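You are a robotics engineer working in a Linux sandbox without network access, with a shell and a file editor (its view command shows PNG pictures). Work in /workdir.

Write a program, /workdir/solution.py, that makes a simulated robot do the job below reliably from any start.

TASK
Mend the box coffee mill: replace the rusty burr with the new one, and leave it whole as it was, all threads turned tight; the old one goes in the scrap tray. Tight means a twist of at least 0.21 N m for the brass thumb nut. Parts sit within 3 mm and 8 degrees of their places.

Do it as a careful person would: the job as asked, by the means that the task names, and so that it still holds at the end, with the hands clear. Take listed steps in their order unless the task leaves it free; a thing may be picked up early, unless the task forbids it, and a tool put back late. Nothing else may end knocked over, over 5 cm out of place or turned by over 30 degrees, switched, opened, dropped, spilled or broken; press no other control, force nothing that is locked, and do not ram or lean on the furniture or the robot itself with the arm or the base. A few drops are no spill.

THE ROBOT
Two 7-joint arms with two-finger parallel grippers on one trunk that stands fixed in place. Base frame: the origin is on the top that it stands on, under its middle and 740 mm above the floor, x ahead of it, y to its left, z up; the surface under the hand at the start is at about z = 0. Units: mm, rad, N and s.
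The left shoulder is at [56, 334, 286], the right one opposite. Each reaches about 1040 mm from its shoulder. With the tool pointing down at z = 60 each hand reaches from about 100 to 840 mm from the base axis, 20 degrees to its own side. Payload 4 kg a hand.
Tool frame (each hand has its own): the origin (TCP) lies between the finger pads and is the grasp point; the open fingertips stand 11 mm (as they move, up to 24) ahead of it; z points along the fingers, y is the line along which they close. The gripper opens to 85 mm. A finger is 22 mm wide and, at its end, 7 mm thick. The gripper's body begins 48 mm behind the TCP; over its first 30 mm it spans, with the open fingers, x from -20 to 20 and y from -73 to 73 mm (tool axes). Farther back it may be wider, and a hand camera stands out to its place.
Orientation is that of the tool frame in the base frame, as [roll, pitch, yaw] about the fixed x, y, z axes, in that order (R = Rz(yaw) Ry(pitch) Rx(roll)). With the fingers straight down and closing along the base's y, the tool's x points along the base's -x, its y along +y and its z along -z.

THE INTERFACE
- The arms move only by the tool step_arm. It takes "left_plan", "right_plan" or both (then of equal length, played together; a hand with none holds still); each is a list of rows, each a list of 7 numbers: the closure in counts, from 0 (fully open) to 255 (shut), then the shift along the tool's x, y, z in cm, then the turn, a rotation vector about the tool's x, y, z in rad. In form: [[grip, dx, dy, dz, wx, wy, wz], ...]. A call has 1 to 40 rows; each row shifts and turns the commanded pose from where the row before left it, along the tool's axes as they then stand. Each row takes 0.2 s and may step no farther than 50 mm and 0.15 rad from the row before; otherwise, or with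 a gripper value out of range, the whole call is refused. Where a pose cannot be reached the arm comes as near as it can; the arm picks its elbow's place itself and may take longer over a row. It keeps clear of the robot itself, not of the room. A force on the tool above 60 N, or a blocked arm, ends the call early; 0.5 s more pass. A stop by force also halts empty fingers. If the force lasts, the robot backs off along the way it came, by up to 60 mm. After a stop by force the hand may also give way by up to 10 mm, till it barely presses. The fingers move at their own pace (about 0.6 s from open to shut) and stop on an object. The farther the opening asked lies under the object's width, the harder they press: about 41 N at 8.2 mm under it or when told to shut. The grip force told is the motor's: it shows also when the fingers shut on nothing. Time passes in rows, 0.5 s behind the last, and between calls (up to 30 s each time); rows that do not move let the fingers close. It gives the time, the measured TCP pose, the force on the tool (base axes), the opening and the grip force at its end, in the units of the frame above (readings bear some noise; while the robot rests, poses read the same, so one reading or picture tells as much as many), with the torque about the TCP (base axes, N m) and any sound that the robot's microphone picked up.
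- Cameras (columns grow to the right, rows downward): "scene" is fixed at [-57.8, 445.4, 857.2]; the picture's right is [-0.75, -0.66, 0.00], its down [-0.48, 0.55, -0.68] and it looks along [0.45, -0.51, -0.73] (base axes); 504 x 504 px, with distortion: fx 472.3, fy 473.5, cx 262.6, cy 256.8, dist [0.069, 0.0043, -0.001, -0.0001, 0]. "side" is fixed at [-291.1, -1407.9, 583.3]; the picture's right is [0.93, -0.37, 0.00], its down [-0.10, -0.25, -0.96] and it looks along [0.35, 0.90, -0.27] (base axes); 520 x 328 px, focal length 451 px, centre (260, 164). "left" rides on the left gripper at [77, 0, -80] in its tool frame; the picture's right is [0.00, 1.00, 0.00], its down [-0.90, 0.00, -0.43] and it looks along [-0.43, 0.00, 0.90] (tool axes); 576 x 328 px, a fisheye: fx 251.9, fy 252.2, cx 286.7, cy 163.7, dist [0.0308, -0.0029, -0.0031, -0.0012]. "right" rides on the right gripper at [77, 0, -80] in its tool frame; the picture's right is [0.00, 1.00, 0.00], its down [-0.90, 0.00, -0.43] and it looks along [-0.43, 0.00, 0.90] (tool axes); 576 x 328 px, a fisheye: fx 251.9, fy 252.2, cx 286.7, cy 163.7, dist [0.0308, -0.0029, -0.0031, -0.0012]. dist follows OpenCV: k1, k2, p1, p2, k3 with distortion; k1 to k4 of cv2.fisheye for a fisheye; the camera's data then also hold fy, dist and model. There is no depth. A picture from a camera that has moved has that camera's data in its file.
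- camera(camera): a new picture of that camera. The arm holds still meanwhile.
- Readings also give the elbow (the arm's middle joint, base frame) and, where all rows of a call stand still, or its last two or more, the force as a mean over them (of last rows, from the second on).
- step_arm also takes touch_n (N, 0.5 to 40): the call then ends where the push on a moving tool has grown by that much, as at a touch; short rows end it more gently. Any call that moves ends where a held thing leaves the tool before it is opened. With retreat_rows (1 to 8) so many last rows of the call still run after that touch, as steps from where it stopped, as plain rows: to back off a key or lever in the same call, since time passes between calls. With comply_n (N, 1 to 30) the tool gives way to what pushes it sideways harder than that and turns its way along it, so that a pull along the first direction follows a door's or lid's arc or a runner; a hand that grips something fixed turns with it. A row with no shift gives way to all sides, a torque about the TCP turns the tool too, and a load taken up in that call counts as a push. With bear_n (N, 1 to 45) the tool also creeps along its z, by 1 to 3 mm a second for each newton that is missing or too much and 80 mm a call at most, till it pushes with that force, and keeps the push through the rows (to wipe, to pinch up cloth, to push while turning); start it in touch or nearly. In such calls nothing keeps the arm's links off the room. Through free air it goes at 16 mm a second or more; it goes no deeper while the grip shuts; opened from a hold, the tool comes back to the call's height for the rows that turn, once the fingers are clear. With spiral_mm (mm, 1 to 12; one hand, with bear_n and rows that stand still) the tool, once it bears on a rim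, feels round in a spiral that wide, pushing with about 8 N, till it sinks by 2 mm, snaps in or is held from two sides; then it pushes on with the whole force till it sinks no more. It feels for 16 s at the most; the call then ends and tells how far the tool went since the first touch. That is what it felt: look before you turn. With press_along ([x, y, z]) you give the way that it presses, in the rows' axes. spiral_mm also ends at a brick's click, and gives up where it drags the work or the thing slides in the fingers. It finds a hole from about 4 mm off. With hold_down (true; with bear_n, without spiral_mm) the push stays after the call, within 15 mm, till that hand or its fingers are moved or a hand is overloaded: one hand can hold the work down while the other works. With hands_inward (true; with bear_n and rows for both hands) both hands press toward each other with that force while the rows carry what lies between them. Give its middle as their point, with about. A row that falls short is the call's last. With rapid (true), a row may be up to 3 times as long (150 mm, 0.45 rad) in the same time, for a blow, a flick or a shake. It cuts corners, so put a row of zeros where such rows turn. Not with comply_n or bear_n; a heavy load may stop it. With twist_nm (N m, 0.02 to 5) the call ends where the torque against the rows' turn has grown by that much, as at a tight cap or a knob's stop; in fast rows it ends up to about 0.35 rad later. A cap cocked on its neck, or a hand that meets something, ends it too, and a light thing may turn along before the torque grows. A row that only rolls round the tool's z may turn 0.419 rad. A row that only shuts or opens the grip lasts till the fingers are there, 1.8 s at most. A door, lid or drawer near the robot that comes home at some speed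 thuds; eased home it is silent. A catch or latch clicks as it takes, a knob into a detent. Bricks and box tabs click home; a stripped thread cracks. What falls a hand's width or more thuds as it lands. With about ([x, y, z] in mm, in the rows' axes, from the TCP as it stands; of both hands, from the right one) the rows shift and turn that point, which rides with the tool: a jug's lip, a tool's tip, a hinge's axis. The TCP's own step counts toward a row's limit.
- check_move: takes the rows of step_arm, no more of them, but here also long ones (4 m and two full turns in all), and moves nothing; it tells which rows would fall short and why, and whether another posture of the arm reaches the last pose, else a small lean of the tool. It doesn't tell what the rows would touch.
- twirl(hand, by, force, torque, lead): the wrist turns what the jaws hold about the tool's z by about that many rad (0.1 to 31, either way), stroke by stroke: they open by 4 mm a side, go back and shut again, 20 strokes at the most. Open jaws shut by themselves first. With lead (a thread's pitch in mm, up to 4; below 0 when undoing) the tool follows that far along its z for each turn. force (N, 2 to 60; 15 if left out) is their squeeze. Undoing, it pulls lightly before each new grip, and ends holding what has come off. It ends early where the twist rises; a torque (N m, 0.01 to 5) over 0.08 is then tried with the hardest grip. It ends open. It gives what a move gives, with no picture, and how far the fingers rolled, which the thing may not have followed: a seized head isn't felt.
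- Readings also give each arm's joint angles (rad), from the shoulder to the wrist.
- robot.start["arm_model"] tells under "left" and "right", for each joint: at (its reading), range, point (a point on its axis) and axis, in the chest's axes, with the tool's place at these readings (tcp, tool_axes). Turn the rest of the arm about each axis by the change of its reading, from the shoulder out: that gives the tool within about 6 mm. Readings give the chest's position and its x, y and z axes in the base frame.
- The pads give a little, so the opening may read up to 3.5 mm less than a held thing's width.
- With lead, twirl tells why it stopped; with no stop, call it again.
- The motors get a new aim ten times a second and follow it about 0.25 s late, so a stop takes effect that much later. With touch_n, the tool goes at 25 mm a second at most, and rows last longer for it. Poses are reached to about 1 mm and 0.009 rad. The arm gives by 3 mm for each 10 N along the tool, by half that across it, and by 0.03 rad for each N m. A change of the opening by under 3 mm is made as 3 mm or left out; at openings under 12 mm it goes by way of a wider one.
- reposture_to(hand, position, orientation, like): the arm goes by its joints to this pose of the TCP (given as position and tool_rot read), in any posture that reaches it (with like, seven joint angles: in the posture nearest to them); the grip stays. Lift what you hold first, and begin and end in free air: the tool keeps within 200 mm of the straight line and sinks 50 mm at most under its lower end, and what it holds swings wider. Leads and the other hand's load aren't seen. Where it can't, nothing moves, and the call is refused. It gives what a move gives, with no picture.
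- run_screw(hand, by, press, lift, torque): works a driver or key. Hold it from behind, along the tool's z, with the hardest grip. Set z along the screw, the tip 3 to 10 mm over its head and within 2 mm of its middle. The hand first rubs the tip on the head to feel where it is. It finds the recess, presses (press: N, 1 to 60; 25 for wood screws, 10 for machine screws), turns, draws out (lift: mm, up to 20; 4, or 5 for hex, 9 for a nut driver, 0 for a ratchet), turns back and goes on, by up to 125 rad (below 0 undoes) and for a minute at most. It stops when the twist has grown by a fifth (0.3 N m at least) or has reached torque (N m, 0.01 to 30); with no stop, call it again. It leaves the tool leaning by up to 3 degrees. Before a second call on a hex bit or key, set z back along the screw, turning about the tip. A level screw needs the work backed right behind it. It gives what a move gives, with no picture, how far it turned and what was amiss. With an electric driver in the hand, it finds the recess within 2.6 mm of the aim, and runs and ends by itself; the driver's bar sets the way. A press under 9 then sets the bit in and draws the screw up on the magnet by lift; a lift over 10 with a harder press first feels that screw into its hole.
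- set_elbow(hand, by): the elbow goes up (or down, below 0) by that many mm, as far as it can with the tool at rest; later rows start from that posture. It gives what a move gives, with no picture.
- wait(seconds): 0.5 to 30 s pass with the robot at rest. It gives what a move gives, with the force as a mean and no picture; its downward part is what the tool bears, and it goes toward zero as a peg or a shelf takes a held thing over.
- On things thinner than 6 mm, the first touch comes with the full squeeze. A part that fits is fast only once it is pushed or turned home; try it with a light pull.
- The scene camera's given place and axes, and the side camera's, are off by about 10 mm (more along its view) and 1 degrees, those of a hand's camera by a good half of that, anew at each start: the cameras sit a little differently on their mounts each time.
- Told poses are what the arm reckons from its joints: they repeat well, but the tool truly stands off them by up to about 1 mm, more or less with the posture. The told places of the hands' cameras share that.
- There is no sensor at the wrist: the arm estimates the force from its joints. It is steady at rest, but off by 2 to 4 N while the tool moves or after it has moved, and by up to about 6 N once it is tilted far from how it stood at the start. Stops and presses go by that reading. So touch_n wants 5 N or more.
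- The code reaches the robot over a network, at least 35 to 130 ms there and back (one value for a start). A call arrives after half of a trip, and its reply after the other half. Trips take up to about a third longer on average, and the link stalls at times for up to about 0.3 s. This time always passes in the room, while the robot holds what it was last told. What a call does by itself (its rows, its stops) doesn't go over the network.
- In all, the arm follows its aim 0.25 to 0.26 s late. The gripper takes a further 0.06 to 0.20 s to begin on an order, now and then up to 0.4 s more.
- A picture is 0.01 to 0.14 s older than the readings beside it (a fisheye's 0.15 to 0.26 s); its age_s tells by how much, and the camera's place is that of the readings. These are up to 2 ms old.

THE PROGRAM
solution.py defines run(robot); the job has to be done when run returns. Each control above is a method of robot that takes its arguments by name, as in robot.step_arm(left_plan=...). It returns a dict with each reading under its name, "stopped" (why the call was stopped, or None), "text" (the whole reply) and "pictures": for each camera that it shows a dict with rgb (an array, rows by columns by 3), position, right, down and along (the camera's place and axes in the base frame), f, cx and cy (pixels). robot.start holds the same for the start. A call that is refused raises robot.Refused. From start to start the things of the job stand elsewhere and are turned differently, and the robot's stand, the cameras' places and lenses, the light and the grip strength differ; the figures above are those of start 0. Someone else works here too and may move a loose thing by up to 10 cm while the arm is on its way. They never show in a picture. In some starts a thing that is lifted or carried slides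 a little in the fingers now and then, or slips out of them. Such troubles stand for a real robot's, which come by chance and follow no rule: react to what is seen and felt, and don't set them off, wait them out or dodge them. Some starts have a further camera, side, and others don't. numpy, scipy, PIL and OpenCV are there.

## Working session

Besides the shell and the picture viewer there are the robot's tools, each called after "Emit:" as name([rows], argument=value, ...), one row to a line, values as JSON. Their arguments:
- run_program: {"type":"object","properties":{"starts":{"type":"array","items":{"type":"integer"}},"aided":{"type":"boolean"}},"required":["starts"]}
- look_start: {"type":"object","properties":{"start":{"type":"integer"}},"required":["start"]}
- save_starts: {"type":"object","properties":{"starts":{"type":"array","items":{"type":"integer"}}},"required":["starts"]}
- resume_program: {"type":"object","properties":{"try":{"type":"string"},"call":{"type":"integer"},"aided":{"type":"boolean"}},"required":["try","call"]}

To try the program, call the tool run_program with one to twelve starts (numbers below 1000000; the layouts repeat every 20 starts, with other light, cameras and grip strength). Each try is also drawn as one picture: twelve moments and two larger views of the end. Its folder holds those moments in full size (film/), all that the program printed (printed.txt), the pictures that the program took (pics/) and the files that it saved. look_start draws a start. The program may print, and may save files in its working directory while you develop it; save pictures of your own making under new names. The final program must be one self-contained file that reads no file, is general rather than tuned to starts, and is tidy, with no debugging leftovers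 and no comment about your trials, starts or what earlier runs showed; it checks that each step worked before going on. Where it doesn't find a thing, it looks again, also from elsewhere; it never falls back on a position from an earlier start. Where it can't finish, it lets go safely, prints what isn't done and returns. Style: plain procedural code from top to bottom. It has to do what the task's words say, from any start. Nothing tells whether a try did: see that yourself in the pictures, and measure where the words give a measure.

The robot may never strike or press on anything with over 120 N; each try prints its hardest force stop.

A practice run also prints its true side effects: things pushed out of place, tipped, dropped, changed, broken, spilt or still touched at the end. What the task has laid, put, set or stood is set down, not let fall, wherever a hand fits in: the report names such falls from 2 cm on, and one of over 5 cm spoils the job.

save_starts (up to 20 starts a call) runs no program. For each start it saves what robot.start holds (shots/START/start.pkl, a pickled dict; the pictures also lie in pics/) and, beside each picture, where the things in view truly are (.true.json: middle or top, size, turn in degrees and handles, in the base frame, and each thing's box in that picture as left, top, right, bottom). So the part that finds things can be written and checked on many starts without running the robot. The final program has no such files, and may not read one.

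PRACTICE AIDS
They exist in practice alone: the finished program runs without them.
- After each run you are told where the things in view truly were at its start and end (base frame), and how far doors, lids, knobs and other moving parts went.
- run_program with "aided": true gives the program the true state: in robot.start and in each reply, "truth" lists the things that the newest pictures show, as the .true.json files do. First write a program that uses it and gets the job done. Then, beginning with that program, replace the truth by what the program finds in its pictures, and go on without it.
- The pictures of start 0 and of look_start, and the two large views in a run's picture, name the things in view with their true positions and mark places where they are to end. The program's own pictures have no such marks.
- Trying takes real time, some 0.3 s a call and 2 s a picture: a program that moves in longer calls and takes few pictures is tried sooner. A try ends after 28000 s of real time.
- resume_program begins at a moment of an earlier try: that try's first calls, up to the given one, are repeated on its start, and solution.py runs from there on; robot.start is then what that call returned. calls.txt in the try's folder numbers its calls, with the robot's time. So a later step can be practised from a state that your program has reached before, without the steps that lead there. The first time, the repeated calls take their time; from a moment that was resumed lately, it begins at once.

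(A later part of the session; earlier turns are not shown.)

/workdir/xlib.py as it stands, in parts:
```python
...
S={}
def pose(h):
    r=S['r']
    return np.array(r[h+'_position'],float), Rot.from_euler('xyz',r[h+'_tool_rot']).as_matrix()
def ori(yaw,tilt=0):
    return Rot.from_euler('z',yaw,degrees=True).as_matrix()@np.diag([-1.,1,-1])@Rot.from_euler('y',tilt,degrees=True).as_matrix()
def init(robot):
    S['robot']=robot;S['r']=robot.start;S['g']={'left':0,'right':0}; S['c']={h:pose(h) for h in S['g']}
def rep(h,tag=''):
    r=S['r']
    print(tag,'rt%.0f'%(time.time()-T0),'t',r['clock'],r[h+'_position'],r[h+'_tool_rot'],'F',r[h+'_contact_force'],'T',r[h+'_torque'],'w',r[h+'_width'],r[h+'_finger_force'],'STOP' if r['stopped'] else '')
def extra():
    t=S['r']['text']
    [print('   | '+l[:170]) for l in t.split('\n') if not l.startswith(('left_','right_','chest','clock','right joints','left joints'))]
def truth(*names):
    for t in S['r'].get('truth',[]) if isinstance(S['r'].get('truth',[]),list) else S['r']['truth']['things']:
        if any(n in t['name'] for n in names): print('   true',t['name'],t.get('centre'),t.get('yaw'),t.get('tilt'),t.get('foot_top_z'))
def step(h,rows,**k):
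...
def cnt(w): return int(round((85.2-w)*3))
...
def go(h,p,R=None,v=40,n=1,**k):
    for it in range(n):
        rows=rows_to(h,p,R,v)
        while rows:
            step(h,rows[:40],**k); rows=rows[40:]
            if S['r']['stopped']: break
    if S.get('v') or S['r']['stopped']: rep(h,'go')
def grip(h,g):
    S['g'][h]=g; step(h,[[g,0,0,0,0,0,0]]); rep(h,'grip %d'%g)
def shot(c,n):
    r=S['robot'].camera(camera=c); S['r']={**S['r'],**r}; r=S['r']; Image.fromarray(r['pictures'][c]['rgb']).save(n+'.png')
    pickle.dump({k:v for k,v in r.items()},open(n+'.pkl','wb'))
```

```bash
cd /workdir; cut -c1-140 runs/011*/printed.txt | grep -v '^grip' | head -40
```

```text
-297.80012267889725 [0.464, 1.155, -1.602, 1.368, 1.173, 1.674, 2.368]
   | stopped in row 5 (right hand): the force on the tool changed by as much as was asked; the commanded pose now lies on the row's line, as
go rt8 t 277.2 [314.9, 130.4, 187.5] [3.138, 0.005, -2.052] F [0.2, -0.8, 1.0] T [-0.05, 0.36, 0.14] w 27.6 24.9 STOP
   true brass thumb nut [315.0, 131.0, 167.0] 57.0 0 [158.0, 176.0]
stroke rt34 t 285.9 [314.9, 129.9, 183.6] [3.142, 0.002, -0.965] F [-1.6, -2.2, 3.4] T [-0.16, 0.25, 0.09] w 27.6 23.7 
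[0.867, 0.642, -0.335, 1.398, 0.218, 1.136, -2.197]
   true crank handle [314.0, 116.0, 148.0] -91.0 3 [130.0, 167.0]
   true brass thumb nut [315.0, 130.0, 163.0] 119.0 0 [154.0, 172.0]
stroke rt80 t 303.9 [314.7, 130.5, 177.8] [-3.141, 0.003, -0.976] F [-2.9, -0.9, 5.0] T [-0.16, 0.21, 0.05] w 27.9 23.9 
[0.942, 0.634, -0.202, 1.41, 0.129, 1.11, -2.14]
   true crank handle [314.0, 116.0, 148.0] -91.0 3 [130.0, 167.0]
   true brass thumb nut [315.0, 130.0, 162.0] -179.0 0 [153.0, 171.0]
stroke rt145 t 321.3 [314.5, 130.4, 171.3] [3.14, 0.0, -0.969] F [-2.9, -3.0, 4.5] T [0.08, 0.42, 0.18] w 27.9 23.8 
[0.96, 0.641, -0.175, 1.415, 0.115, 1.098, -2.122]
   true crank handle [322.0, 141.0, 149.0] 58.0 0 [134.0, 164.0]
   true brass thumb nut [315.0, 130.0, 161.0] -117.0 0 [152.0, 170.0]
stroke rt229 t 339.4 [314.8, 130.2, 164.8] [3.141, 0.0, -0.972] F [-1.4, 0.2, 6.4] T [-0.34, 0.57, -0.03] w 27.6 24.0 
[0.976, 0.644, -0.148, 1.429, 0.101, 1.075, -2.114]
   true crank handle [328.0, 130.0, 149.0] -2.0 0 [134.0, 164.0]
   true brass thumb nut [315.0, 130.0, 160.0] -55.0 0 [151.0, 169.0]
stroke rt312 t 357.7 [315.1, 129.9, 159.6] [-3.138, -0.005, -0.97] F [-2.1, -1.1, 4.6] T [-0.16, 0.39, 0.05] w 27.6 23.8 
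[1.009, 0.646, -0.094, 1.438, 0.072, 1.061, -2.089]
   true crank handle [328.0, 125.0, 148.0] -23.0 4 [129.0, 167.0]
   true brass thumb nut [315.0, 130.0, 159.0] 8.0 0 [150.0, 168.0]
stroke rt393 t 375.1 [315.0, 130.4, 153.7] [-3.138, 0.002, -0.977] F [-2.9, -1.7, 5.7] T [-0.07, 0.27, -0.08] w 27.3 24.1 
[0.939, 0.66, -0.209, 1.447, 0.148, 1.045, -2.157]
   true crank handle [328.0, 124.0, 148.0] -26.0 2 [132.0, 165.0]
   true brass thumb nut [315.0, 130.0, 158.0] 71.0 0 [149.0, 167.0]
   | stopped in row 13 (right hand): the torque grew by the amount asked; the commanded pose is now the measured one
stroke rt501 t 396.5 [315.1, 129.9, 146.0] [-3.14, 0.004, -0.543] F [0.5, 1.3, 0.1] T [-0.18, 0.12, -0.02] w 26.4 18.3 STOP
[0.848, 0.693, -0.363, 1.45, 0.262, 1.045, -1.808]
   true crank handle [329.0, 129.0, 149.0] -4.0 1 [132.0, 165.0]
   true brass thumb nut [315.0, 130.0, 157.0] 163.0 0 [148.0, 166.0]
tight rt510 t 397.9 [315.1, 129.9, 146.0] [-3.14, 0.004, -0.578] F [0.8, 0.9, 0.0] T [-0.15, 0.26, -0.02] w 26.4 18.7 
tight rt517 t 399.1 [315.1, 129.9, 146.0] [-3.14, 0.005, -0.614] F [0.6, 0.9, 0.1] T [-0.19, 0.14, 0.08] w 26.4 19.3 
tight rt523 t 400.3 [315.1, 129.9, 145.9] [-3.14, 0.004, -0.66] F [0.7, 1.5, 0.2] T [-0.22, 0.25, 0.02] w 26.4 18.9 
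tight rt529 t 401.4 [315.1, 129.9, 145.9] [-3.14, 0.005, -0.7] F [1.4, 1.6, 1.3] T [-0.4, 0.6, 0.07] w 26.4 18.4 
tight rt536 t 402.6 [315.1, 129.9, 145.9] [-3.14, 0.005, -0.738] F [2.4, 1.5, 1.7] T [-0.21, 0.55, -0.01] w 26.4 18.5 
tight rt542 t 403.8 [315.1, 129.9, 145.9] [-3.14, 0.005, -0.777] F [2.2, 2.0, 0.7] T [-0.43, 0.62, 0.01] w 26.4 18.2 
tight rt549 t 404.9 [315.1, 129.9, 145.9] [-3.14, 0.005, -0.817] F [0.6, 1.2, 0.9] T [-0.14, 0.4, 0.01] w 26.4 18.4 
```

```bash
cd /workdir
cat > e.py <<'E'
def run(robot):
    init(robot)
    h='right'; G=cnt(20); S['g'][h]=G
    step(h,[[G,0,0,0,0,0,0.4]]*2)
    p,R=pose(h); yaw=np.degrees(S['r']['right_tool_rot'][2])-180
    go(h,[315,130,192],ori(yaw))
    go(h,[315,130,175],None,v=2,touch_n=6)
    go(h,[315,130,182],ori(yaw)); rep(h,'pre')
    z=183
    for k in range(9):
        step(h,[[G,0,0,0,0,0,0.4]]*13,twist_nm=0.15); rep(h,'stroke')
        stop=S['r']['stopped']
        if k in (0,5) or stop: shot(h,'i'); truth('nut','crank')
        if stop: break
        z-=1
        O=cnt(38);S['g'][h]=O
        step(h,[[O,0,0,0,0,0,0]]+[[O,0,0,0,0,0,-0.4]]*13); S['c'][h]=pose(h); go(h,[315,130,z],ori(yaw)); grip(h,G)
    for k in range(8):
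        step(h,[[G,0,0,0,0,0,0.04],[G,0,0,0,0,0,0],[G,0,0,0,0,0,0]]); rep(h,'tight'); extra()
    shot(h,'i'); truth('nut','crank','body')
    grip(h,cnt(40))
E
cat xlib.py e.py > solution.py
```

```text
(no output)
```

Emit:
resume_program(try="007_start0", call=40, aided=true)

```text
start 0: the program ran to its end; ended at 306 s after 21 calls; force stops 0; side effects: none; picture: runs/012_start0/film.png
truly, at the start (base frame, mm): new burr middle [254.0, -111.0, 20.0], turned -8.0 degrees; grinding ring middle [315.0, 130.0, 79.0], turned -90.0 degrees; brass hopper middle [315.0, 130.0, 110.0], turned -90.0 degrees; spacer sleeve middle [315.0, 130.0, 118.0], turned -90.0 degrees; crank handle middle [315.0, 116.0, 149.0], turned -90.0 degrees; brass thumb nut middle [315.0, 130.0, 157.0], turned -90.0 degrees; rusty burr middle [315.0, 130.0, 78.0], turned -90.0 degrees; scrap tray inside top [355.0, -200.0, 12.0], turned -90.0 degrees; scrap tray middle [355.0, -200.0, 20.0], turned -90.0 degrees; box coffee mill leaflet middle [606.0, 127.0, 133.0], turned -89.0 degrees; box mill body middle [315.0, 130.0, 84.0], turned -90.0 degrees; box mill drawer middle [308.0, 130.0, 31.0], slid to 0.0 (shut 0.0, open 60.0); green board middle [335.0, 130.0, 4.0], turned -90.0 degrees; blue napkin middle [334.0, -421.0, 25.0], its own corners [[350.0, -389.0, 1.0], [444.0, -429.0, 1.0], [366.0, -370.0, 36.0], [214.0, -402.0, 30.0]], 18% lying open
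truly, at the end (base frame, mm): new burr middle [254.0, -111.0, 20.0], turned -8.0 degrees; grinding ring middle [314.0, 130.0, 79.0], turned -90.0 degrees; brass hopper middle [314.0, 130.0, 110.0], turned -90.0 degrees; spacer sleeve middle [314.0, 130.0, 118.0], turned -90.0 degrees; crank handle middle [314.0, 116.0, 148.0], turned -91.0 degrees; brass thumb nut middle [315.0, 130.0, 162.0], turned -133.0 degrees; rusty burr middle [314.0, 130.0, 78.0], turned -90.0 degrees; scrap tray inside top [355.0, -200.0, 12.0], turned -90.0 degrees; box mill body middle [315.0, 130.0, 84.0], turned -90.0 degrees; box mill drawer middle [308.0, 130.0, 31.0], slid to 0.0 (shut 0.0, open 60.0); green board middle [335.0, 130.0, 4.0], turned -90.0 degrees; box coffee mill leaflet middle [606.0, 127.0, 133.0], turned -89.0 degrees; scrap tray middle [355.0, -200.0, 20.0], turned -90.0 degrees
truly, parts that move: box mill drawer slides from 0 (shut) to 60 (open) mm: 0 at the start, 0 to 0 on the way, 0 at the end
   | stopped in row 5 (right hand): the force on the tool changed by as much as was asked; the commanded pose now lies on the row's line, as far along as the tool got
go rt10 t 277.1 [314.8, 130.1, 187.0] [3.14, 0.005, -2.054] F [0.4, 0.0, 0.5] T [-0.15, 0.36, 0.09] w 27.6 41.1 STOP
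pre rt13 t 277.9 [314.3, 129.6, 184.3] [3.14, 0.004, -2.051] F [-3.5, -2.9, 2.6] T [0.0, 0.35, 0.17] w 27.6 39.2 
stroke rt34 t 282.6 [315.0, 129.5, 183.5] [-3.142, 0.004, -0.972] F [-2.0, -2.6, -1.3] T [-0.01, 0.2, 0.15] w 27.6 39.6 
   true crank handle [314.0, 116.0, 148.0] -91.0 3 [130.0, 167.0]
   true brass thumb nut [315.0, 130.0, 163.0] 118.0 0 [154.0, 172.0]
grip 196 rt51 t 290.9 [314.7, 130.3, 182.6] [3.136, 0.002, -2.054] F [0.6, -1.4, 1.3] T [0.22, 0.29, 0.05] w 27.9 40.4 
   | stopped in row 11 (right hand): the torque grew by the amount asked; the commanded pose is now the measured one
stroke rt70 t 295.1 [314.8, 129.8, 181.7] [-3.138, 0.0, 0.164] F [0.8, 0.0, -0.2] T [0.0, 0.45, 0.19] w 27.9 39.8 STOP
   true crank handle [314.0, 116.0, 148.0] -91.0 4 [130.0, 167.0]
   true brass thumb nut [315.0, 130.0, 162.0] -115.0 0 [153.0, 171.0]
tight rt77 t 296.5 [314.8, 129.8, 181.7] [-3.138, 0.002, 0.126] F [0.7, -0.2, 0.5] T [0.0, 0.37, 0.16] w 27.9 40.7 
tight rt81 t 297.7 [314.8, 129.8, 181.7] [-3.138, 0.002, 0.089] F [1.5, -0.2, 0.1] T [-0.11, 0.37, 0.09] w 27.9 40.0 
tight rt84 t 298.9 [314.8, 129.8, 181.7] [-3.138, 0.002, 0.049] F [1.7, 0.8, -0.5] T [-0.22, 0.18, 0.22] w 27.9 40.2 
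tight rt87 t 300.0 [314.8, 129.8, 181.7] [-3.138, 0.002, 0.01] F [1.8, 0.3, -0.4] T [-0.25, 0.35, 0.03] w 27.9 39.8 
tight rt91 t 301.2 [314.8, 129.8, 181.7] [-3.138, 0.002, -0.03] F [1.5, 0.2, -1.0] T [-0.11, 0.42, 0.13] w 27.9 40.0 
tight rt95 t 302.3 [314.8, 129.8, 181.6] [-3.138, 0.002, -0.07] F [0.5, -0.5, -0.6] T [0.12, 0.2, -0.08] w 27.9 40.0 
tight rt99 t 303.5 [314.8, 129.8, 181.6] [-3.138, 0.002, -0.115] F [2.0, -0.9, -0.2] T [0.21, 0.37, -0.03] w 27.9 40.1 
tight rt103 t 304.6 [314.8, 129.8, 181.6] [-3.138, 0.002, -0.15] F [0.7, -0.9, 0.5] T [0.07, 0.3, 0.06] w 27.9 40.1 
   true crank handle [314.0, 116.0, 148.0] -91.0 4 [129.0, 167.0]
   true brass thumb nut [315.0, 130.0, 162.0] -133.0 0 [153.0, 171.0]
   true box mill body [315.0, 130.0, 84.0] -90.0 0 [8.0, 160.0]
grip 136 rt107 t 306.0 [314.8, 129.8, 181.6] [-3.138, 0.002, -0.15] F [0.9, -1.1, 0.3] T [0.07, 0.3, 0.03] w 40.0 0.1
```

```bash
cd /workdir; cut -c1-140 runs/012*/printed.txt | head -16
```

```text
   | stopped in row 5 (right hand): the force on the tool changed by as much as was asked; the commanded pose now lies on the row's line, as
go rt10 t 277.1 [314.8, 130.1, 187.0] [3.14, 0.005, -2.054] F [0.4, 0.0, 0.5] T [-0.15, 0.36, 0.09] w 27.6 41.1 STOP
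pre rt13 t 277.9 [314.3, 129.6, 184.3] [3.14, 0.004, -2.051] F [-3.5, -2.9, 2.6] T [0.0, 0.35, 0.17] w 27.6 39.2 
stroke rt34 t 282.6 [315.0, 129.5, 183.5] [-3.142, 0.004, -0.972] F [-2.0, -2.6, -1.3] T [-0.01, 0.2, 0.15] w 27.6 39.6 
   true crank handle [314.0, 116.0, 148.0] -91.0 3 [130.0, 167.0]
   true brass thumb nut [315.0, 130.0, 163.0] 118.0 0 [154.0, 172.0]
grip 196 rt51 t 290.9 [314.7, 130.3, 182.6] [3.136, 0.002, -2.054] F [0.6, -1.4, 1.3] T [0.22, 0.29, 0.05] w 27.9 40.4 
   | stopped in row 11 (right hand): the torque grew by the amount asked; the commanded pose is now the measured one
stroke rt70 t 295.1 [314.8, 129.8, 181.7] [-3.138, 0.0, 0.164] F [0.8, 0.0, -0.2] T [0.0, 0.45, 0.19] w 27.9 39.8 STOP
   true crank handle [314.0, 116.0, 148.0] -91.0 4 [130.0, 167.0]
   true brass thumb nut [315.0, 130.0, 162.0] -115.0 0 [153.0, 171.0]
tight rt77 t 296.5 [314.8, 129.8, 181.7] [-3.138, 0.002, 0.126] F [0.7, -0.2, 0.5] T [0.0, 0.37, 0.16] w 27.9 40.7 
tight rt81 t 297.7 [314.8, 129.8, 181.7] [-3.138, 0.002, 0.089] F [1.5, -0.2, 0.1] T [-0.11, 0.37, 0.09] w 27.9 40.0 
tight rt84 t 298.9 [314.8, 129.8, 181.7] [-3.138, 0.002, 0.049] F [1.7, 0.8, -0.5] T [-0.22, 0.18, 0.22] w 27.9 40.2 
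tight rt87 t 300.0 [314.8, 129.8, 181.7] [-3.138, 0.002, 0.01] F [1.8, 0.3, -0.4] T [-0.25, 0.35, 0.03] w 27.9 39.8 
tight rt91 t 301.2 [314.8, 129.8, 181.7] [-3.138, 0.002, -0.03] F [1.5, 0.2, -1.0] T [-0.11, 0.42, 0.13] w 27.9 40.0 
```

```bash
cd /workdir; sed -i 's/twist_nm=0.15/twist_nm=0.35/; s/if k in (0,5) or stop/if k in (6,) or stop/; s/for k in range(8):/for k in range(6):/' e.py; cat xlib.py e.py > solution.py
```

```text
(no output)
```

Emit:
resume_program(try="007_start0", call=40, aided=true)

```text
start 0: the program ran to its end; ended at 343 s after 30 calls; force stops 0; side effects: none; picture: runs/013_start0/film.png
truly, at the start (base frame, mm): new burr middle [254.0, -111.0, 20.0], turned -8.0 degrees; grinding ring middle [315.0, 130.0, 79.0], turned -90.0 degrees; brass hopper middle [315.0, 130.0, 110.0], turned -90.0 degrees; spacer sleeve middle [315.0, 130.0, 118.0], turned -90.0 degrees; crank handle middle [315.0, 116.0, 149.0], turned -90.0 degrees; brass thumb nut middle [315.0, 130.0, 157.0], turned -90.0 degrees; rusty burr middle [315.0, 130.0, 78.0], turned -90.0 degrees; scrap tray inside top [355.0, -200.0, 12.0], turned -90.0 degrees; scrap tray middle [355.0, -200.0, 20.0], turned -90.0 degrees; box coffee mill leaflet middle [606.0, 127.0, 133.0], turned -89.0 degrees; box mill body middle [315.0, 130.0, 84.0], turned -90.0 degrees; box mill drawer middle [308.0, 130.0, 31.0], slid to 0.0 (shut 0.0, open 60.0); green board middle [335.0, 130.0, 4.0], turned -90.0 degrees; blue napkin middle [334.0, -421.0, 25.0], its own corners [[350.0, -389.0, 1.0], [444.0, -429.0, 1.0], [366.0, -370.0, 36.0], [214.0, -402.0, 30.0]], 18% lying open
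truly, at the end (base frame, mm): new burr middle [254.0, -111.0, 20.0], turned -8.0 degrees; grinding ring middle [315.0, 130.0, 79.0], turned -90.0 degrees; brass hopper middle [315.0, 130.0, 110.0], turned -90.0 degrees; spacer sleeve middle [315.0, 130.0, 118.0], turned -90.0 degrees; crank handle middle [314.0, 116.0, 148.0], turned -91.0 degrees; brass thumb nut middle [315.0, 130.0, 159.0], turned 152.0 degrees; rusty burr middle [314.0, 130.0, 78.0], turned -90.0 degrees; scrap tray inside top [355.0, -200.0, 12.0], turned -90.0 degrees; box mill body middle [315.0, 130.0, 84.0], turned -90.0 degrees; box mill drawer middle [308.0, 130.0, 31.0], slid to 0.0 (shut 0.0, open 60.0); green board middle [335.0, 130.0, 4.0], turned -90.0 degrees; box coffee mill leaflet middle [606.0, 127.0, 133.0], turned -89.0 degrees; scrap tray middle [355.0, -200.0, 20.0], turned -90.0 degrees
truly, parts that move: box mill drawer slides from 0 (shut) to 60 (open) mm: 0 at the start, 0 to 0 on the way, 0 at the end
 41.1 STOP
pre rt13 t 277.9 [314.6, 130.0, 184.2] [3.14, -0.002, -2.053] F [-3.1, -1.3, 3.9] T [-0.23, 0.21, 0.15] w 27.6 39.2 
stroke rt34 t 282.7 [314.9, 129.6, 183.5] [-3.14, 0.0, -0.976] F [-2.4, -2.8, 1.8] T [-0.01, 0.19, 0.15] w 27.6 39.6 
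grip 196 rt50 t 291.0 [314.5, 130.1, 182.5] [3.138, 0.001, -2.056] F [2.9, -1.0, 1.5] T [0.35, 0.73, 0.02] w 27.9 40.1 
stroke rt73 t 296.0 [315.0, 129.6, 181.4] [-3.14, 0.0, -0.974] F [1.2, -0.9, 1.0] T [-0.01, 0.14, 0.02] w 27.9 39.7 
grip 196 rt84 t 303.6 [314.9, 130.6, 181.2] [3.138, -0.002, -2.06] F [-1.0, 2.0, 0.7] T [0.2, 0.13, -0.13] w 27.9 39.9 
stroke rt115 t 311.1 [314.5, 130.2, 180.0] [3.14, 0.003, -0.976] F [0.6, 0.5, -0.5] T [-0.07, 0.51, -0.06] w 27.9 40.1 
grip 196 rt129 t 318.5 [314.9, 130.4, 179.8] [3.14, -0.005, -2.059] F [0.7, 0.6, -0.6] T [-0.16, 0.19, 0.06] w 27.9 39.7 
stroke rt148 t 323.3 [314.5, 130.1, 179.1] [-3.141, 0.0, -0.975] F [1.8, -0.5, 0.0] T [0.08, 0.18, -0.03] w 27.9 40.3 
grip 196 rt161 t 330.7 [314.4, 130.4, 179.5] [-3.137, -0.003, -2.054] F [2.1, -0.4, 0.9] T [-0.1, 0.31, -0.2] w 27.9 40.0 
   | stopped in row 7 (right hand): the torque grew by the amount asked; the commanded pose is now the measured one
stroke rt177 t 334.6 [314.6, 130.3, 179.0] [-3.138, 0.007, 1.808] F [2.6, -0.1, -2.1] T [0.0, 0.63, -0.08] w 27.9 40.2 STOP
   true crank handle [314.0, 116.0, 148.0] -91.0 4 [129.0, 168.0]
   true brass thumb nut [315.0, 130.0, 159.0] 165.0 0 [150.0, 168.0]
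tight rt184 t 336.0 [314.6, 130.3, 179.0] [-3.139, 0.007, 1.771] F [2.0, -0.5, -1.6] T [0.02, 0.4, -0.26] w 27.9 39.9 
tight rt188 t 337.1 [314.7, 130.1, 179.1] [-3.138, 0.007, 1.73] F [1.8, -0.9, -2.2] T [-0.16, 0.43, -0.16] w 27.9 40.6 
tight rt191 t 338.3 [314.7, 130.1, 179.1] [-3.138, 0.007, 1.691] F [0.3, -0.9, -1.5] T [-0.08, 0.07, -0.14] w 27.9 39.9 
tight rt195 t 339.4 [314.7, 130.1, 179.1] [-3.138, 0.007, 1.651] F [1.2, 1.0, -0.8] T [-0.25, 0.38, -0.12] w 27.9 39.6 
tight rt199 t 340.6 [314.7, 130.1, 179.1] [-3.138, 0.007, 1.611] F [1.6, 0.9, -0.4] T [-0.24, 0.49, 0.05] w 27.9 40.0 
tight rt202 t 341.8 [314.7, 130.1, 179.1] [-3.138, 0.007, 1.572] F [0.9, 0.1, -0.8] T [0.02, 0.45, -0.03] w 27.9 39.9 
   true crank handle [314.0, 116.0, 148.0] -91.0 4 [129.0, 168.0]
   true brass thumb nut [315.0, 130.0, 159.0] 152.0 0 [150.0, 168.0]
   true box mill body [315.0, 130.0, 84.0] -90.0 0 [8.0, 160.0]
grip 136 rt207 t 343.0 [314.7, 130.1, 179.1] [-3.138, 0.007, 1.572] F [1.0, 0.0, -0.9] T [0.02, 0.46, -0.05] w 40.0 0.1
```

```bash
cd /workdir; cut -c1-140 runs/013*/printed.txt | head -14
```

```text
   | stopped in row 5 (right hand): the force on the tool changed by as much as was asked; the commanded pose now lies on the row's line, as
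go rt10 t 277.2 [315.1, 130.1, 187.6] [3.138, 0.005, -2.054] F [0.5, -0.4, -0.8] T [-0.05, 0.28, 0.02] w 27.6 41.1 STOP
pre rt13 t 277.9 [314.6, 130.0, 184.2] [3.14, -0.002, -2.053] F [-3.1, -1.3, 3.9] T [-0.23, 0.21, 0.15] w 27.6 39.2 
stroke rt34 t 282.7 [314.9, 129.6, 183.5] [-3.14, 0.0, -0.976] F [-2.4, -2.8, 1.8] T [-0.01, 0.19, 0.15] w 27.6 39.6 
grip 196 rt50 t 291.0 [314.5, 130.1, 182.5] [3.138, 0.001, -2.056] F [2.9, -1.0, 1.5] T [0.35, 0.73, 0.02] w 27.9 40.1 
stroke rt73 t 296.0 [315.0, 129.6, 181.4] [-3.14, 0.0, -0.974] F [1.2, -0.9, 1.0] T [-0.01, 0.14, 0.02] w 27.9 39.7 
grip 196 rt84 t 303.6 [314.9, 130.6, 181.2] [3.138, -0.002, -2.06] F [-1.0, 2.0, 0.7] T [0.2, 0.13, -0.13] w 27.9 39.9 
stroke rt115 t 311.1 [314.5, 130.2, 180.0] [3.14, 0.003, -0.976] F [0.6, 0.5, -0.5] T [-0.07, 0.51, -0.06] w 27.9 40.1 
grip 196 rt129 t 318.5 [314.9, 130.4, 179.8] [3.14, -0.005, -2.059] F [0.7, 0.6, -0.6] T [-0.16, 0.19, 0.06] w 27.9 39.7 
stroke rt148 t 323.3 [314.5, 130.1, 179.1] [-3.141, 0.0, -0.975] F [1.8, -0.5, 0.0] T [0.08, 0.18, -0.03] w 27.9 40.3 
grip 196 rt161 t 330.7 [314.4, 130.4, 179.5] [-3.137, -0.003, -2.054] F [2.1, -0.4, 0.9] T [-0.1, 0.31, -0.2] w 27.9 40.0 
   | stopped in row 7 (right hand): the torque grew by the amount asked; the commanded pose is now the measured one
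stroke rt177 t 334.6 [314.6, 130.3, 179.0] [-3.138, 0.007, 1.808] F [2.6, -0.1, -2.1] T [0.0, 0.63, -0.08] w 27.9 40.2 STOP
   true crank handle [314.0, 116.0, 148.0] -91.0 4 [129.0, 168.0]
```

```bash
cd /workdir; tail -1 runs/013*/calls.txt
cat > e.py <<'E'
def run(robot):
    init(robot)
    h='right'; G=cnt(20); O=cnt(38);S['g'][h]=O; yaw=-297.8
    def back(n,z):
        S['g'][h]=O; step(h,[[O,0,0,0,0,0,0]]+[[O,0,0,0,0,0,-0.4]]*n); S['c'][h]=pose(h); go(h,[315,130,z],ori(yaw)); grip(h,G)
    back(6,179)
    step(h,[[G,0,0,0,0,0,0.4]]*13); rep(h,'stroke')
    back(13,178)
    step(h,[[G,0,0,0,0,0,0.4]]*13); rep(h,'stroke'); shot(h,'i'); truth('nut','crank')
    back(13,177)
    for k in range(26):
        step(h,[[G,0,0,0,0,0,0.2]]); r=S['r']; print(k,r['right_tool_rot'][2],r['right_torque'][2],r['right_contact_force'][2],r['right_width'],r['right_joint angles'][6]); extra()
        if k%6==5: shot(h,'i'); print([(t['centre'][2],t['yaw'],t['tilt']) for t in S['r']['truth'] if t['name'] in('brass thumb nut','crank handle','box mill body')])
    grip(h,cnt(40))
E
cat xlib.py e.py > solution.py
```

```text
70 343.0 s step_arm
```

Emit:
resume_program(try="013_start0", call=70, aided=true)

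```text
start 0: the program ran to its end; ended at 397 s after 43 calls; force stops 0; side effects: none; picture: runs/014_start0/film.png
truly, at the start (base frame, mm): new burr middle [254.0, -111.0, 20.0], turned -8.0 degrees; grinding ring middle [315.0, 130.0, 79.0], turned -90.0 degrees; brass hopper middle [315.0, 130.0, 110.0], turned -90.0 degrees; spacer sleeve middle [315.0, 130.0, 118.0], turned -90.0 degrees; crank handle middle [315.0, 116.0, 149.0], turned -90.0 degrees; brass thumb nut middle [315.0, 130.0, 157.0], turned -90.0 degrees; rusty burr middle [315.0, 130.0, 78.0], turned -90.0 degrees; scrap tray inside top [355.0, -200.0, 12.0], turned -90.0 degrees; scrap tray middle [355.0, -200.0, 20.0], turned -90.0 degrees; box coffee mill leaflet middle [606.0, 127.0, 133.0], turned -89.0 degrees; box mill body middle [315.0, 130.0, 84.0], turned -90.0 degrees; box mill drawer middle [308.0, 130.0, 31.0], slid to 0.0 (shut 0.0, open 60.0); green board middle [335.0, 130.0, 4.0], turned -90.0 degrees; blue napkin middle [334.0, -421.0, 25.0], its own corners [[350.0, -389.0, 1.0], [444.0, -429.0, 1.0], [366.0, -370.0, 36.0], [214.0, -402.0, 30.0]], 18% lying open
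truly, at the end (base frame, mm): new burr middle [254.0, -111.0, 20.0], turned -9.0 degrees; grinding ring middle [315.0, 130.0, 79.0], turned -92.0 degrees; brass hopper middle [315.0, 130.0, 110.0], turned -92.0 degrees; spacer sleeve middle [315.0, 130.0, 118.0], turned -92.0 degrees; crank handle middle [314.0, 117.0, 148.0], turned -93.0 degrees; brass thumb nut middle [315.0, 130.0, 156.0], turned 0.0 degrees; rusty burr middle [314.0, 130.0, 78.0], turned -92.0 degrees; scrap tray inside top [355.0, -200.0, 12.0], turned -90.0 degrees; box mill body middle [315.0, 130.0, 84.0], turned -92.0 degrees; box mill drawer middle [308.0, 130.0, 31.0], slid to 0.0 (shut 0.0, open 60.0); green board middle [335.0, 130.0, 4.0], turned -90.0 degrees; box coffee mill leaflet middle [606.0, 127.0, 133.0], turned -89.0 degrees; scrap tray middle [355.0, -200.0, 20.0], turned -90.0 degrees
truly, parts that move: box mill drawer slides from 0 (shut) to 60 (open) mm: 0 at the start, 0 to 0 on the way, 0 at the end
grip 196 rt229 t 348.1 [314.3, 129.9, 179.3] [3.14, 0.002, -2.059] F [0.6, -0.7, -0.7] T [0.01, 0.48, 0.12] w 27.9 39.6 
stroke rt254 t 352.7 [315.0, 129.4, 178.2] [-3.14, 0.003, -0.983] F [3.4, -1.9, 0.0] T [-0.29, 0.28, 0.19] w 27.9 40.1 
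grip 196 rt269 t 360.1 [314.5, 130.2, 178.0] [3.14, -0.005, -2.056] F [-0.1, 0.7, 0.0] T [-0.35, 0.17, -0.06] w 27.9 40.1 
stroke rt296 t 364.9 [314.8, 129.8, 176.9] [3.14, 0.001, -0.977] F [2.2, -1.5, 0.6] T [0.08, 0.17, 0.02] w 27.9 40.3 
   true crank handle [314.0, 116.0, 148.0] -91.0 2 [131.0, 166.0]
   true brass thumb nut [315.0, 130.0, 157.0] -85.0 0 [148.0, 166.0]
grip 196 rt316 t 372.7 [314.1, 130.1, 176.9] [-3.138, -0.005, -2.06] F [0.7, 1.1, -1.2] T [-0.37, 0.07, 0.02] w 27.9 39.9 
0 -2.264 0.08 1.5 27.9 2.241
1 -2.457 -0.09 -0.2 27.9 2.054
2 -2.656 -0.03 0.3 27.9 1.874
3 -2.859 0.0 -0.1 27.9 1.693
4 -3.06 0.06 -0.3 27.9 1.506
5 3.019 0.05 0.2 27.9 1.326
[(148.0, -91.0, 2), (157.0, -154.0, 0), (84.0, -90.0, 0)]
6 2.822 -0.05 1.3 27.9 1.152
7 2.62 0.04 1.4 27.9 0.962
8 2.424 0.08 -0.5 27.9 0.791
9 2.222 0.18 -1.1 27.9 0.618
10 2.026 -0.04 -0.5 27.9 0.447
11 1.82 -0.18 -3.4 27.9 0.258
[(149.0, -91.0, 1), (157.0, 138.0, 0), (84.0, -90.0, 0)]
12 1.623 0.07 -2.1 27.9 0.089
13 1.421 0.13 -3.0 27.9 -0.086
14 1.225 -0.05 -4.1 27.9 -0.253
15 1.023 -0.1 -1.6 27.9 -0.426
16 0.824 -0.05 -4.8 27.9 -0.606
17 0.621 -0.01 -4.9 27.9 -0.778
[(149.0, -91.0, 0), (157.0, 69.0, 0), (84.0, -90.0, 0)]
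18 0.422 0.12 -3.0 27.9 -0.951
19 0.222 0.09 -2.4 27.9 -1.122
20 0.023 0.04 -4.9 27.9 -1.306
21 -0.168 0.16 -5.1 27.9 -1.466
22 -0.366 0.33 -4.1 27.6 -1.635
23 -0.565 0.24 -0.4 27.6 -1.81
[(149.0, -91.0, 0), (156.0, 13.0, 0), (84.0, -90.0, 0)]
24 -0.759 0.59 1.1 27.6 -1.974
25 -0.963 0.21 -0.1 27.9 -2.149
grip 136 rt412 t 396.8 [314.4, 130.1, 176.6] [3.14, -0.005, -0.974] F [0.9, 2.1, -0.3] T [-0.68, 0.4, -0.03] w 40.0 0.0
```

```bash
mkdir -p /workdir/src; cd /workdir/src; cat > aided.py <<'E'
import pickle, time
import numpy as np
from scipy.spatial.transform import Rotation as Rot
np.set_printoptions(precision=1, suppress=True, linewidth=200)
T0 = time.time()
S = {}
LOG = []
BOARD = 8.0
SHOULDER = np.array([60., -335., 286.])
PARTS = {
    'nut': dict(width=28, height=18, seat=148, tilt=0, up=31, back=0, open=44, true='brass thumb nut'),
    'crank': dict(width=22, height=14, seat=134, tilt=0, up=27.5, back=0, open=40, true='crank handle'),
    'sleeve': dict(width=20, height=32, seat=102, tilt=0, up=38, back=0, open=35, true='spacer sleeve'),
    'hopper': dict(width=80, height=36, seat=92, tilt=0, up=31, back=0, open=85, true='brass hopper'),
    'ring': dict(width=56, height=26, seat=66, tilt=44, up=24.5, back=4, open=72, true='grinding ring'),
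    'old burr': dict(width=37, height=24, seat=66, tilt=44, up=26.5, back=8, open=52, true='rusty burr'),
    'new burr': dict(width=37, height=24, seat=66, tilt=44, up=26.5, back=8, open=52, true='new burr'),
}
class Lost(Exception): pass
def ori(yaw, tilt=0):
    return Rot.from_euler('z', yaw, degrees=True).as_matrix() @ np.diag([-1., 1, -1]) @ Rot.from_euler('y', tilt, degrees=True).as_matrix()
def measured(h='right'):
    r = S['read']
    return np.array(r[h + '_position'], float), Rot.from_euler('xyz', r[h + '_tool_rot']).as_matrix()
def counts(w): return int(np.clip(round((85.2 - w) * 3), 0, 255))
def say(*a): print('[%.0f %.0f]' % (time.time() - T0, S['read']['clock']), *a)
def send(rows, **k):
    r = S['read'] = S['robot'].step_arm(right_plan=[[S['grip']] + [float(v) for v in row] for row in rows], **k)
    p, R = S['aim']
    for row in rows:
        p = p + R @ np.array(row[:3]) * 10; R = R @ Rot.from_rotvec(row[3:]).as_matrix()
    S['aim'] = p, R
    notes = [l for l in r['text'].split('\n') if not l.startswith(('left', 'right_', 'chest', 'clock', 'right joints'))]
    if r['stopped'] or 'bear_n' in k or 'out of reach' in r['text']:
        S['aim'] = measured(); S['n'] = 0
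    notes = [l for l in notes if 'changed by as much' not in l and 'torque grew' not in l]
    if notes: say('NOTE', notes, r['right_position'], r['right_width'])
    return r
def settle():
    p, R = S['aim']; q, Q = measured(); S['n'] += 1; g = max(1 / (S['n'] + 0.5), 0.2)
    if np.linalg.norm(q - p) > 2: g = 1
    S['aim'] = p + g * (q - p), R @ Rot.from_rotvec(g * Rot.from_matrix(R.T @ Q).as_rotvec()).as_matrix()
def move(way, still=0, **k):
    """way: list of (position, yaw, tilt, mm per row)"""
    p, R = S['aim']; yaw0, tilt0 = S['angles']; rows = []
    for target, yaw, tilt, pace in way:
        target = np.array(target, float); start = p
        n = int(max(1, np.ceil(np.linalg.norm(target - p) / pace), np.ceil(np.hypot(yaw - yaw0, tilt - tilt0) / 7.5)))
        for i in range(1, n + 1):
            q = start + (target - start) * i / n; Q = ori(yaw0 + (yaw - yaw0) * i / n, tilt0 + (tilt - tilt0) * i / n)
            rows.append(list(R.T @ (q - p) / 10) + list(Rot.from_matrix(R.T @ Q).as_rotvec())); p, R = q, Q
        yaw0, tilt0 = yaw, tilt
    rows += [[0] * 6] * still
    S['angles'] = yaw0, tilt0
    while rows:
        r = send(rows[:40], **k); rows = rows[40:]
        if r['stopped']:
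            if S['held'] and r['right_width'] < PARTS[S['held']]['width'] - 5: raise Lost()
            return r
    if not k: settle()
    if S['held'] and r['right_width'] < PARTS[S['held']]['width'] - 5: raise Lost()
    return r
def roll(angle, step=0.4, **k):
    n = int(np.ceil(abs(angle) / step - 1e-6)); R0 = measured()[1]
    r = send([[0, 0, 0, 0, 0, angle / n]] * n, **k)
    yaw = S['angles'][0] - np.degrees(angle)
    if r['stopped'] or 'out of reach' in r['text']:
        now = np.degrees(r['right_tool_rot'][2]) - 180
        yaw = S['angles'][0] - np.sign(angle) * ((np.sign(angle) * (S['angles'][0] - now) + 10) % 360 - 10)
    S['angles'] = yaw, 0
    return r
def grip(w):
    S['grip'] = counts(w); return send([[0] * 6])
def look(tag, cam='right'):
    r = S['robot'].camera(camera=cam)
    T = {t['name']: t for t in r['truth']}
    S['T'].update(T)
    LOG.append(dict(tag=tag, cam=cam, pic=r['pictures'][cam], pose=measured(), width=S['read']['right_width'], truth=T, held=S['held'], clock=S['read']['clock']))
    return T
def true_base(name):
    t = S['T'][PARTS[name]['true']]; c = np.array(t['centre'], float)
    if name == 'crank':
        a = np.radians(t['yaw']); return np.array([c[0] - 14 * np.cos(a), c[1] - 14 * np.sin(a), c[2] - 15])
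    return c - [0, 0, PARTS[name]['height'] / 2]
def tcp(name, base, yaw):
    P = PARTS[name]; a = np.radians(yaw)
    return np.array(base, float) + [P['back'] * np.cos(a), P['back'] * np.sin(a), P['up']]
def at(name, xy, z, yaw, pace=40):
    return tcp(name, [xy[0], xy[1], z], yaw), yaw, PARTS[name]['tilt'], pace
def reach(p, yaw, tilt):
    return np.linalg.norm(np.array(p) - 310 * ori(yaw, tilt)[:, 2] - SHOULDER)
def pick_yaw(name, xy, want=-90):
    for d in range(0, 120, 5):
        for yaw in (want + d, want - d):
            if -170 < yaw < 10 and all(285 < reach(*at(name, xy, z, yaw)[:3]) < 700 for z in (8, 100, 180)): return yaw
    return want
def rise(z=215):
    p = S['aim'][0]; return np.array([p[0], p[1], max(z, p[2])]), *S['angles'], 40
def mill(): return np.array(S['T']['box mill body']['centre'][:2], float)
def choose_spot(name):
    m = mill(); best = None
    obst = [(m, 80), (np.array(S['T']['scrap tray']['centre'][:2]), 72), (np.array(S['T']['new burr']['centre'][:2]), 35)] + S['spots']
    own = [(np.zeros(2), PARTS[name]['width'] / 2 + 8)] + ([(np.array([0, -60.]), 14), (np.array([0, 33.]), 14)] if name == 'crank' else [])
    for dx in range(-100, 141, 10):
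        for dy in range(-400, 200, 10):
            xy = m + [dx, dy]
            if dx + PARTS[name]['width'] / 2 > 150 or not all(285 < reach(*at(name, xy, z, -90)[:3]) < 705 for z in (8, 100, 178)): continue
            gap = min(np.linalg.norm(xy + o - c) - r - q for c, r in obst for o, q in own)
            cost = np.hypot(dx, dy) - 6 * min(gap, 40)
            if best is None or cost < best[0]: best = cost, xy
    S['spots'] += [(best[1] + o, q) for o, q in own]
    return best[1]
def lower(name, xy, z, yaw, force=6):
    for _ in range(4):
        r = move([at(name, xy, z - 4, yaw, 4)], touch_n=force)
        off = measured()[0][2] - PARTS[name]['up'] - z
        if off < 1.5: break
        say('early touch', off, r['right_contact_force'])
    return off
def held_report(name):
    t = S['T'][PARTS[name]['true']]
    say('in hand', name, tcp(name, true_base(name), S['angles'][0]) - measured()[0], 'tilt', t['tilt'], 'w', S['read']['right_width'], S['read']['right_finger_force'])
def set_down(name, xy, z, yaw):
    move([at(name, xy, 176, S['angles'][0], 15), at(name, xy, 176, yaw, 30), at(name, xy, 50, yaw, 30)], still=1) if 0 else None
    p = S['aim'][0]
    move([([p[0], p[1], 176 + PARTS[name]['up']], *S['angles'], 15), at(name, xy, 176, yaw, 30), at(name, xy, 50, yaw, 30)], still=1)
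    look('hover ' + name); held_report(name)
    if name == 'old burr' and np.linalg.norm(xy - S['T']['scrap tray']['centre'][:2]) > 3:
        xy = np.array(S['T']['scrap tray']['centre'][:2], float); say('TRAY MOVED', xy); move([at(name, xy, 50, yaw, 30)])
    move([at(name, xy, z + 12, yaw, 20)])
    say('set down', name, lower(name, xy, z, yaw))
    S['held'] = None; grip(PARTS[name]['open'])
    move([at(name, xy, 60, yaw, 30)], still=1); look('parked ' + name)
def fetch(name):
    for attempt in range(4):
        base = true_base(name); yaw = pick_yaw(name, base[:2]) if name != 'crank' else S['T']['crank handle']['yaw']
        hover = 60 if base[2] < 30 else (165 if PARTS[name]['tilt'] else max(base[2] + 30, 165 - PARTS[name]['up'] + 30))
        S['grip'] = counts(PARTS[name]['open'])
        if np.linalg.norm(S['aim'][0][:2] - base[:2]) < 25: move([at(name, base[:2], hover, yaw)], still=1)
        else: move([rise(205), at(name, base[:2], 205 - PARTS[name]['up'], yaw), at(name, base[:2], hover, yaw)], still=1)
        look('fetch ' + name)
        now = true_base(name)
        if S['T'][PARTS[name]['true']]['tilt'] > 20: say('TIPPED', S['T'][PARTS[name]['true']]); raise RuntimeError('tipped')
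        if np.linalg.norm(now - base) > 5: say('MOVED', name, base, now); continue
        z = BOARD if now[2] < 11 else PARTS[name]['seat'] if now[2] > 40 else now[2]
        move([at(name, now[:2], z + 20, yaw, 20)]) if name != 'hopper' else None
        r = move([at(name, now[:2], z, yaw, 5)], touch_n=10)
        if r['stopped']: say('blocked', measured()[0]); look('blocked ' + name); move([at(name, now[:2], hover, yaw)]); continue
        r = grip(PARTS[name]['width'] - 9)
        say('grasp', name, r['right_width'], r['right_finger_force'], r['right_contact_force'])
        if abs(r['right_width'] - PARTS[name]['width']) < 3: S['held'] = name; return yaw
        grip(PARTS[name]['open']); look('missed ' + name)
    raise RuntimeError('no grasp')
def over_shaft(name, yaw):
    p = S['aim'][0]
    move([([p[0], p[1], 176 + PARTS[name]['up']], *S['angles'], 25), at(name, mill(), 176, yaw, 30)], still=1)
    look('shaft ' + name); held_report(name)
    off = (tcp(name, true_base(name), yaw) - measured()[0])[:2]
    return mill() - (off if np.linalg.norm(off) > 1.5 else 0)
def insert(name):
    yaw = -90; xy = over_shaft(name, yaw); seat = PARTS[name]['seat']
    move([at(name, xy, 166, yaw, 10)])
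    for _ in range(5):
        r = move([at(name, xy, seat - 4, yaw, 5)], touch_n=8)
        z = measured()[0][2] - PARTS[name]['up']; say('insert', name, z - seat, r['right_contact_force'])
        if z < seat + 2: break
        if z > 152: send([[0] * 6] * 2, bear_n=8, spiral_mm=5, press_along=[float(v) for v in S['aim'][1].T @ [0, 0, -1]]); xy = (measured()[0] - tcp(name, [0, 0, 0], yaw))[:2]
    S['held'] = None; grip(PARTS[name]['open'])
    move([at(name, xy, 178, yaw, 30)], still=1); look('seated ' + name); t = S['T'][PARTS[name]['true']]; say('seated', name, t['centre'], t['yaw'], t['tilt'])
def recover(name):
    say('LOST', name, measured()[0]); S['held'] = None
    look('lost ' + name); S['robot'].wait(seconds=2); grip(85); move([rise(300)], still=1); look('lost2 ' + name); look('lost3 ' + name, 'scene')
    say('lies', S['T'][PARTS[name]['true']])
def job():
    robot = S['robot']
    p, R = measured('left'); d = (np.array([350, 560, 400]) - p); n = int(np.ceil(np.linalg.norm(d) / 45))
    S['read'] = robot.step_arm(left_plan=[[0] + list(map(float, R.T @ d / n / 10)) + [0, 0, 0]] * n)
    move([([330, -20, 350], 0, 20, 45)], still=1); look('survey')
    m = mill()
    move([([m[0], m[1], 235], 0, 0, 45)], still=1); look('cal0')
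    move([([m[0], m[1] - 10, 215], -90, 40, 45)], still=1); look('cal1')
    S['grip'] = counts(44)
    move([([m[0], m[1], 215], -180, 0, 45)], still=1); look('cal2')
    j7 = S['read']['right_joint angles'][6]; lo = -180 - np.degrees(j7 + 2.6); say('joints', S['read']['right_joint angles'], lo)
    m = mill(); z = 148
    move([at('nut', m, 175, lo), at('nut', m, z, lo, 15)])
    for k in range(10):
        grip(19); z0 = measured()[0][2]
        send([[0, 0, -0.35, 0, 0, 0]]); f0 = S['read']['right_contact_force'], measured()[0][2] - z0
        roll(-5.6); r = S['read']; say('undo', k, f0, r['right_contact_force'], measured()[0] - [*m, z0], r['right_joint angles'], r['right_width'])
        if measured()[0][2] - z0 > 2.4:
            r = send([[0, 0, -0.3, 0, 0, 0]]); say('pull', r['right_contact_force'], measured()[0][2] - z0)
            if measured()[0][2] - z0 > 4.5: break
        z += 5.6 / 6.283 * 1.2
        move([at('nut', m, z, S['angles'][0])], touch_n=30); grip(38); roll(5.6); settle(); move([at('nut', m, z, lo)])
    S['held'] = 'nut'
    try:
        move([at('nut', m, 176, S['angles'][0], 10)]); roll(np.radians(S['angles'][0] + 90))
    except Lost: recover('nut')
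    for name in ('nut', 'crank', 'sleeve', 'hopper', 'ring', 'old burr'):
        xy = np.array(S['T']['scrap tray']['centre'][:2], float) if name == 'old burr' else choose_spot(name)
        for attempt in range(4):
            try:
                if not S['held']: fetch(name)
                set_down(name, xy, 12 if name == 'old burr' else BOARD, pick_yaw(name, xy)); break
            except Lost: recover(name)
    for name in ('new burr', 'ring', 'hopper', 'sleeve', 'crank', 'nut'):
        for attempt in range(4):
            try:
                fetch(name)
                if name != 'nut': insert(name)
                else: xy = over_shaft(name, -90)
                break
            except Lost: recover(name)
    hi = lo + np.degrees(5.6); m = mill()
    roll(-np.radians(hi + 90)); move([at('nut', xy, 165, hi, 10)]); r = move([at('nut', xy, 152, hi, 2)], touch_n=6); say('nut touch', measured()[0][2] - 31)
    move([at('nut', xy, 153, hi)]); say('pre', measured()[0][2] - 31, S['read']['right_contact_force'])
    S['held'] = None; z = 155.2
    for k in range(6):
        r = roll(5.6, twist_nm=0.7); say('do', k, measured()[0][2] - 31, r['right_contact_force'], r['right_torque'], r['stopped'] is not None)
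        z -= 5.6 / 6.283 * 1.2
        grip(38); roll(-np.radians(hi - S['angles'][0])); settle(); move([at('nut', m, z, hi)]); grip(19)
    seen = []; done = False
    for stroke in range(3):
        for k in range(22):
            r = roll(0.25); seen.append(r['right_torque'][2])
            if len(seen) > 4 and np.mean(seen[-4:]) > 0.33 or len(seen) > 6 and np.mean(seen[-6:]) > 0.25: done = True; break
        say('twist', seen); look('tight'); say([(S['T'][n]['centre'], S['T'][n]['yaw']) for n in ('brass thumb nut', 'crank handle', 'box mill body')])
        grip(38)
        if done: break
        z = max(148, z - 1.05); roll(-np.radians(hi - S['angles'][0])); settle(); move([at('nut', m, z, hi)]); grip(19)
    move([rise(235)], still=1); look('end')
def run(robot):
    S.update(robot=robot, read=robot.start, grip=0, held=None, n=0, angles=(0, 0), spots=[], T={t['name']: t for t in robot.start['truth']})
    S['aim'] = measured()
    try: job()
    except Exception:
        import traceback; traceback.print_exc()
    finally: pickle.dump(LOG, open('log.pkl', 'wb'))
    say('end')
E
sed -i '/if 0 else None/d' aided.py; cp aided.py ../solution.py
```

```text
(no output)
```

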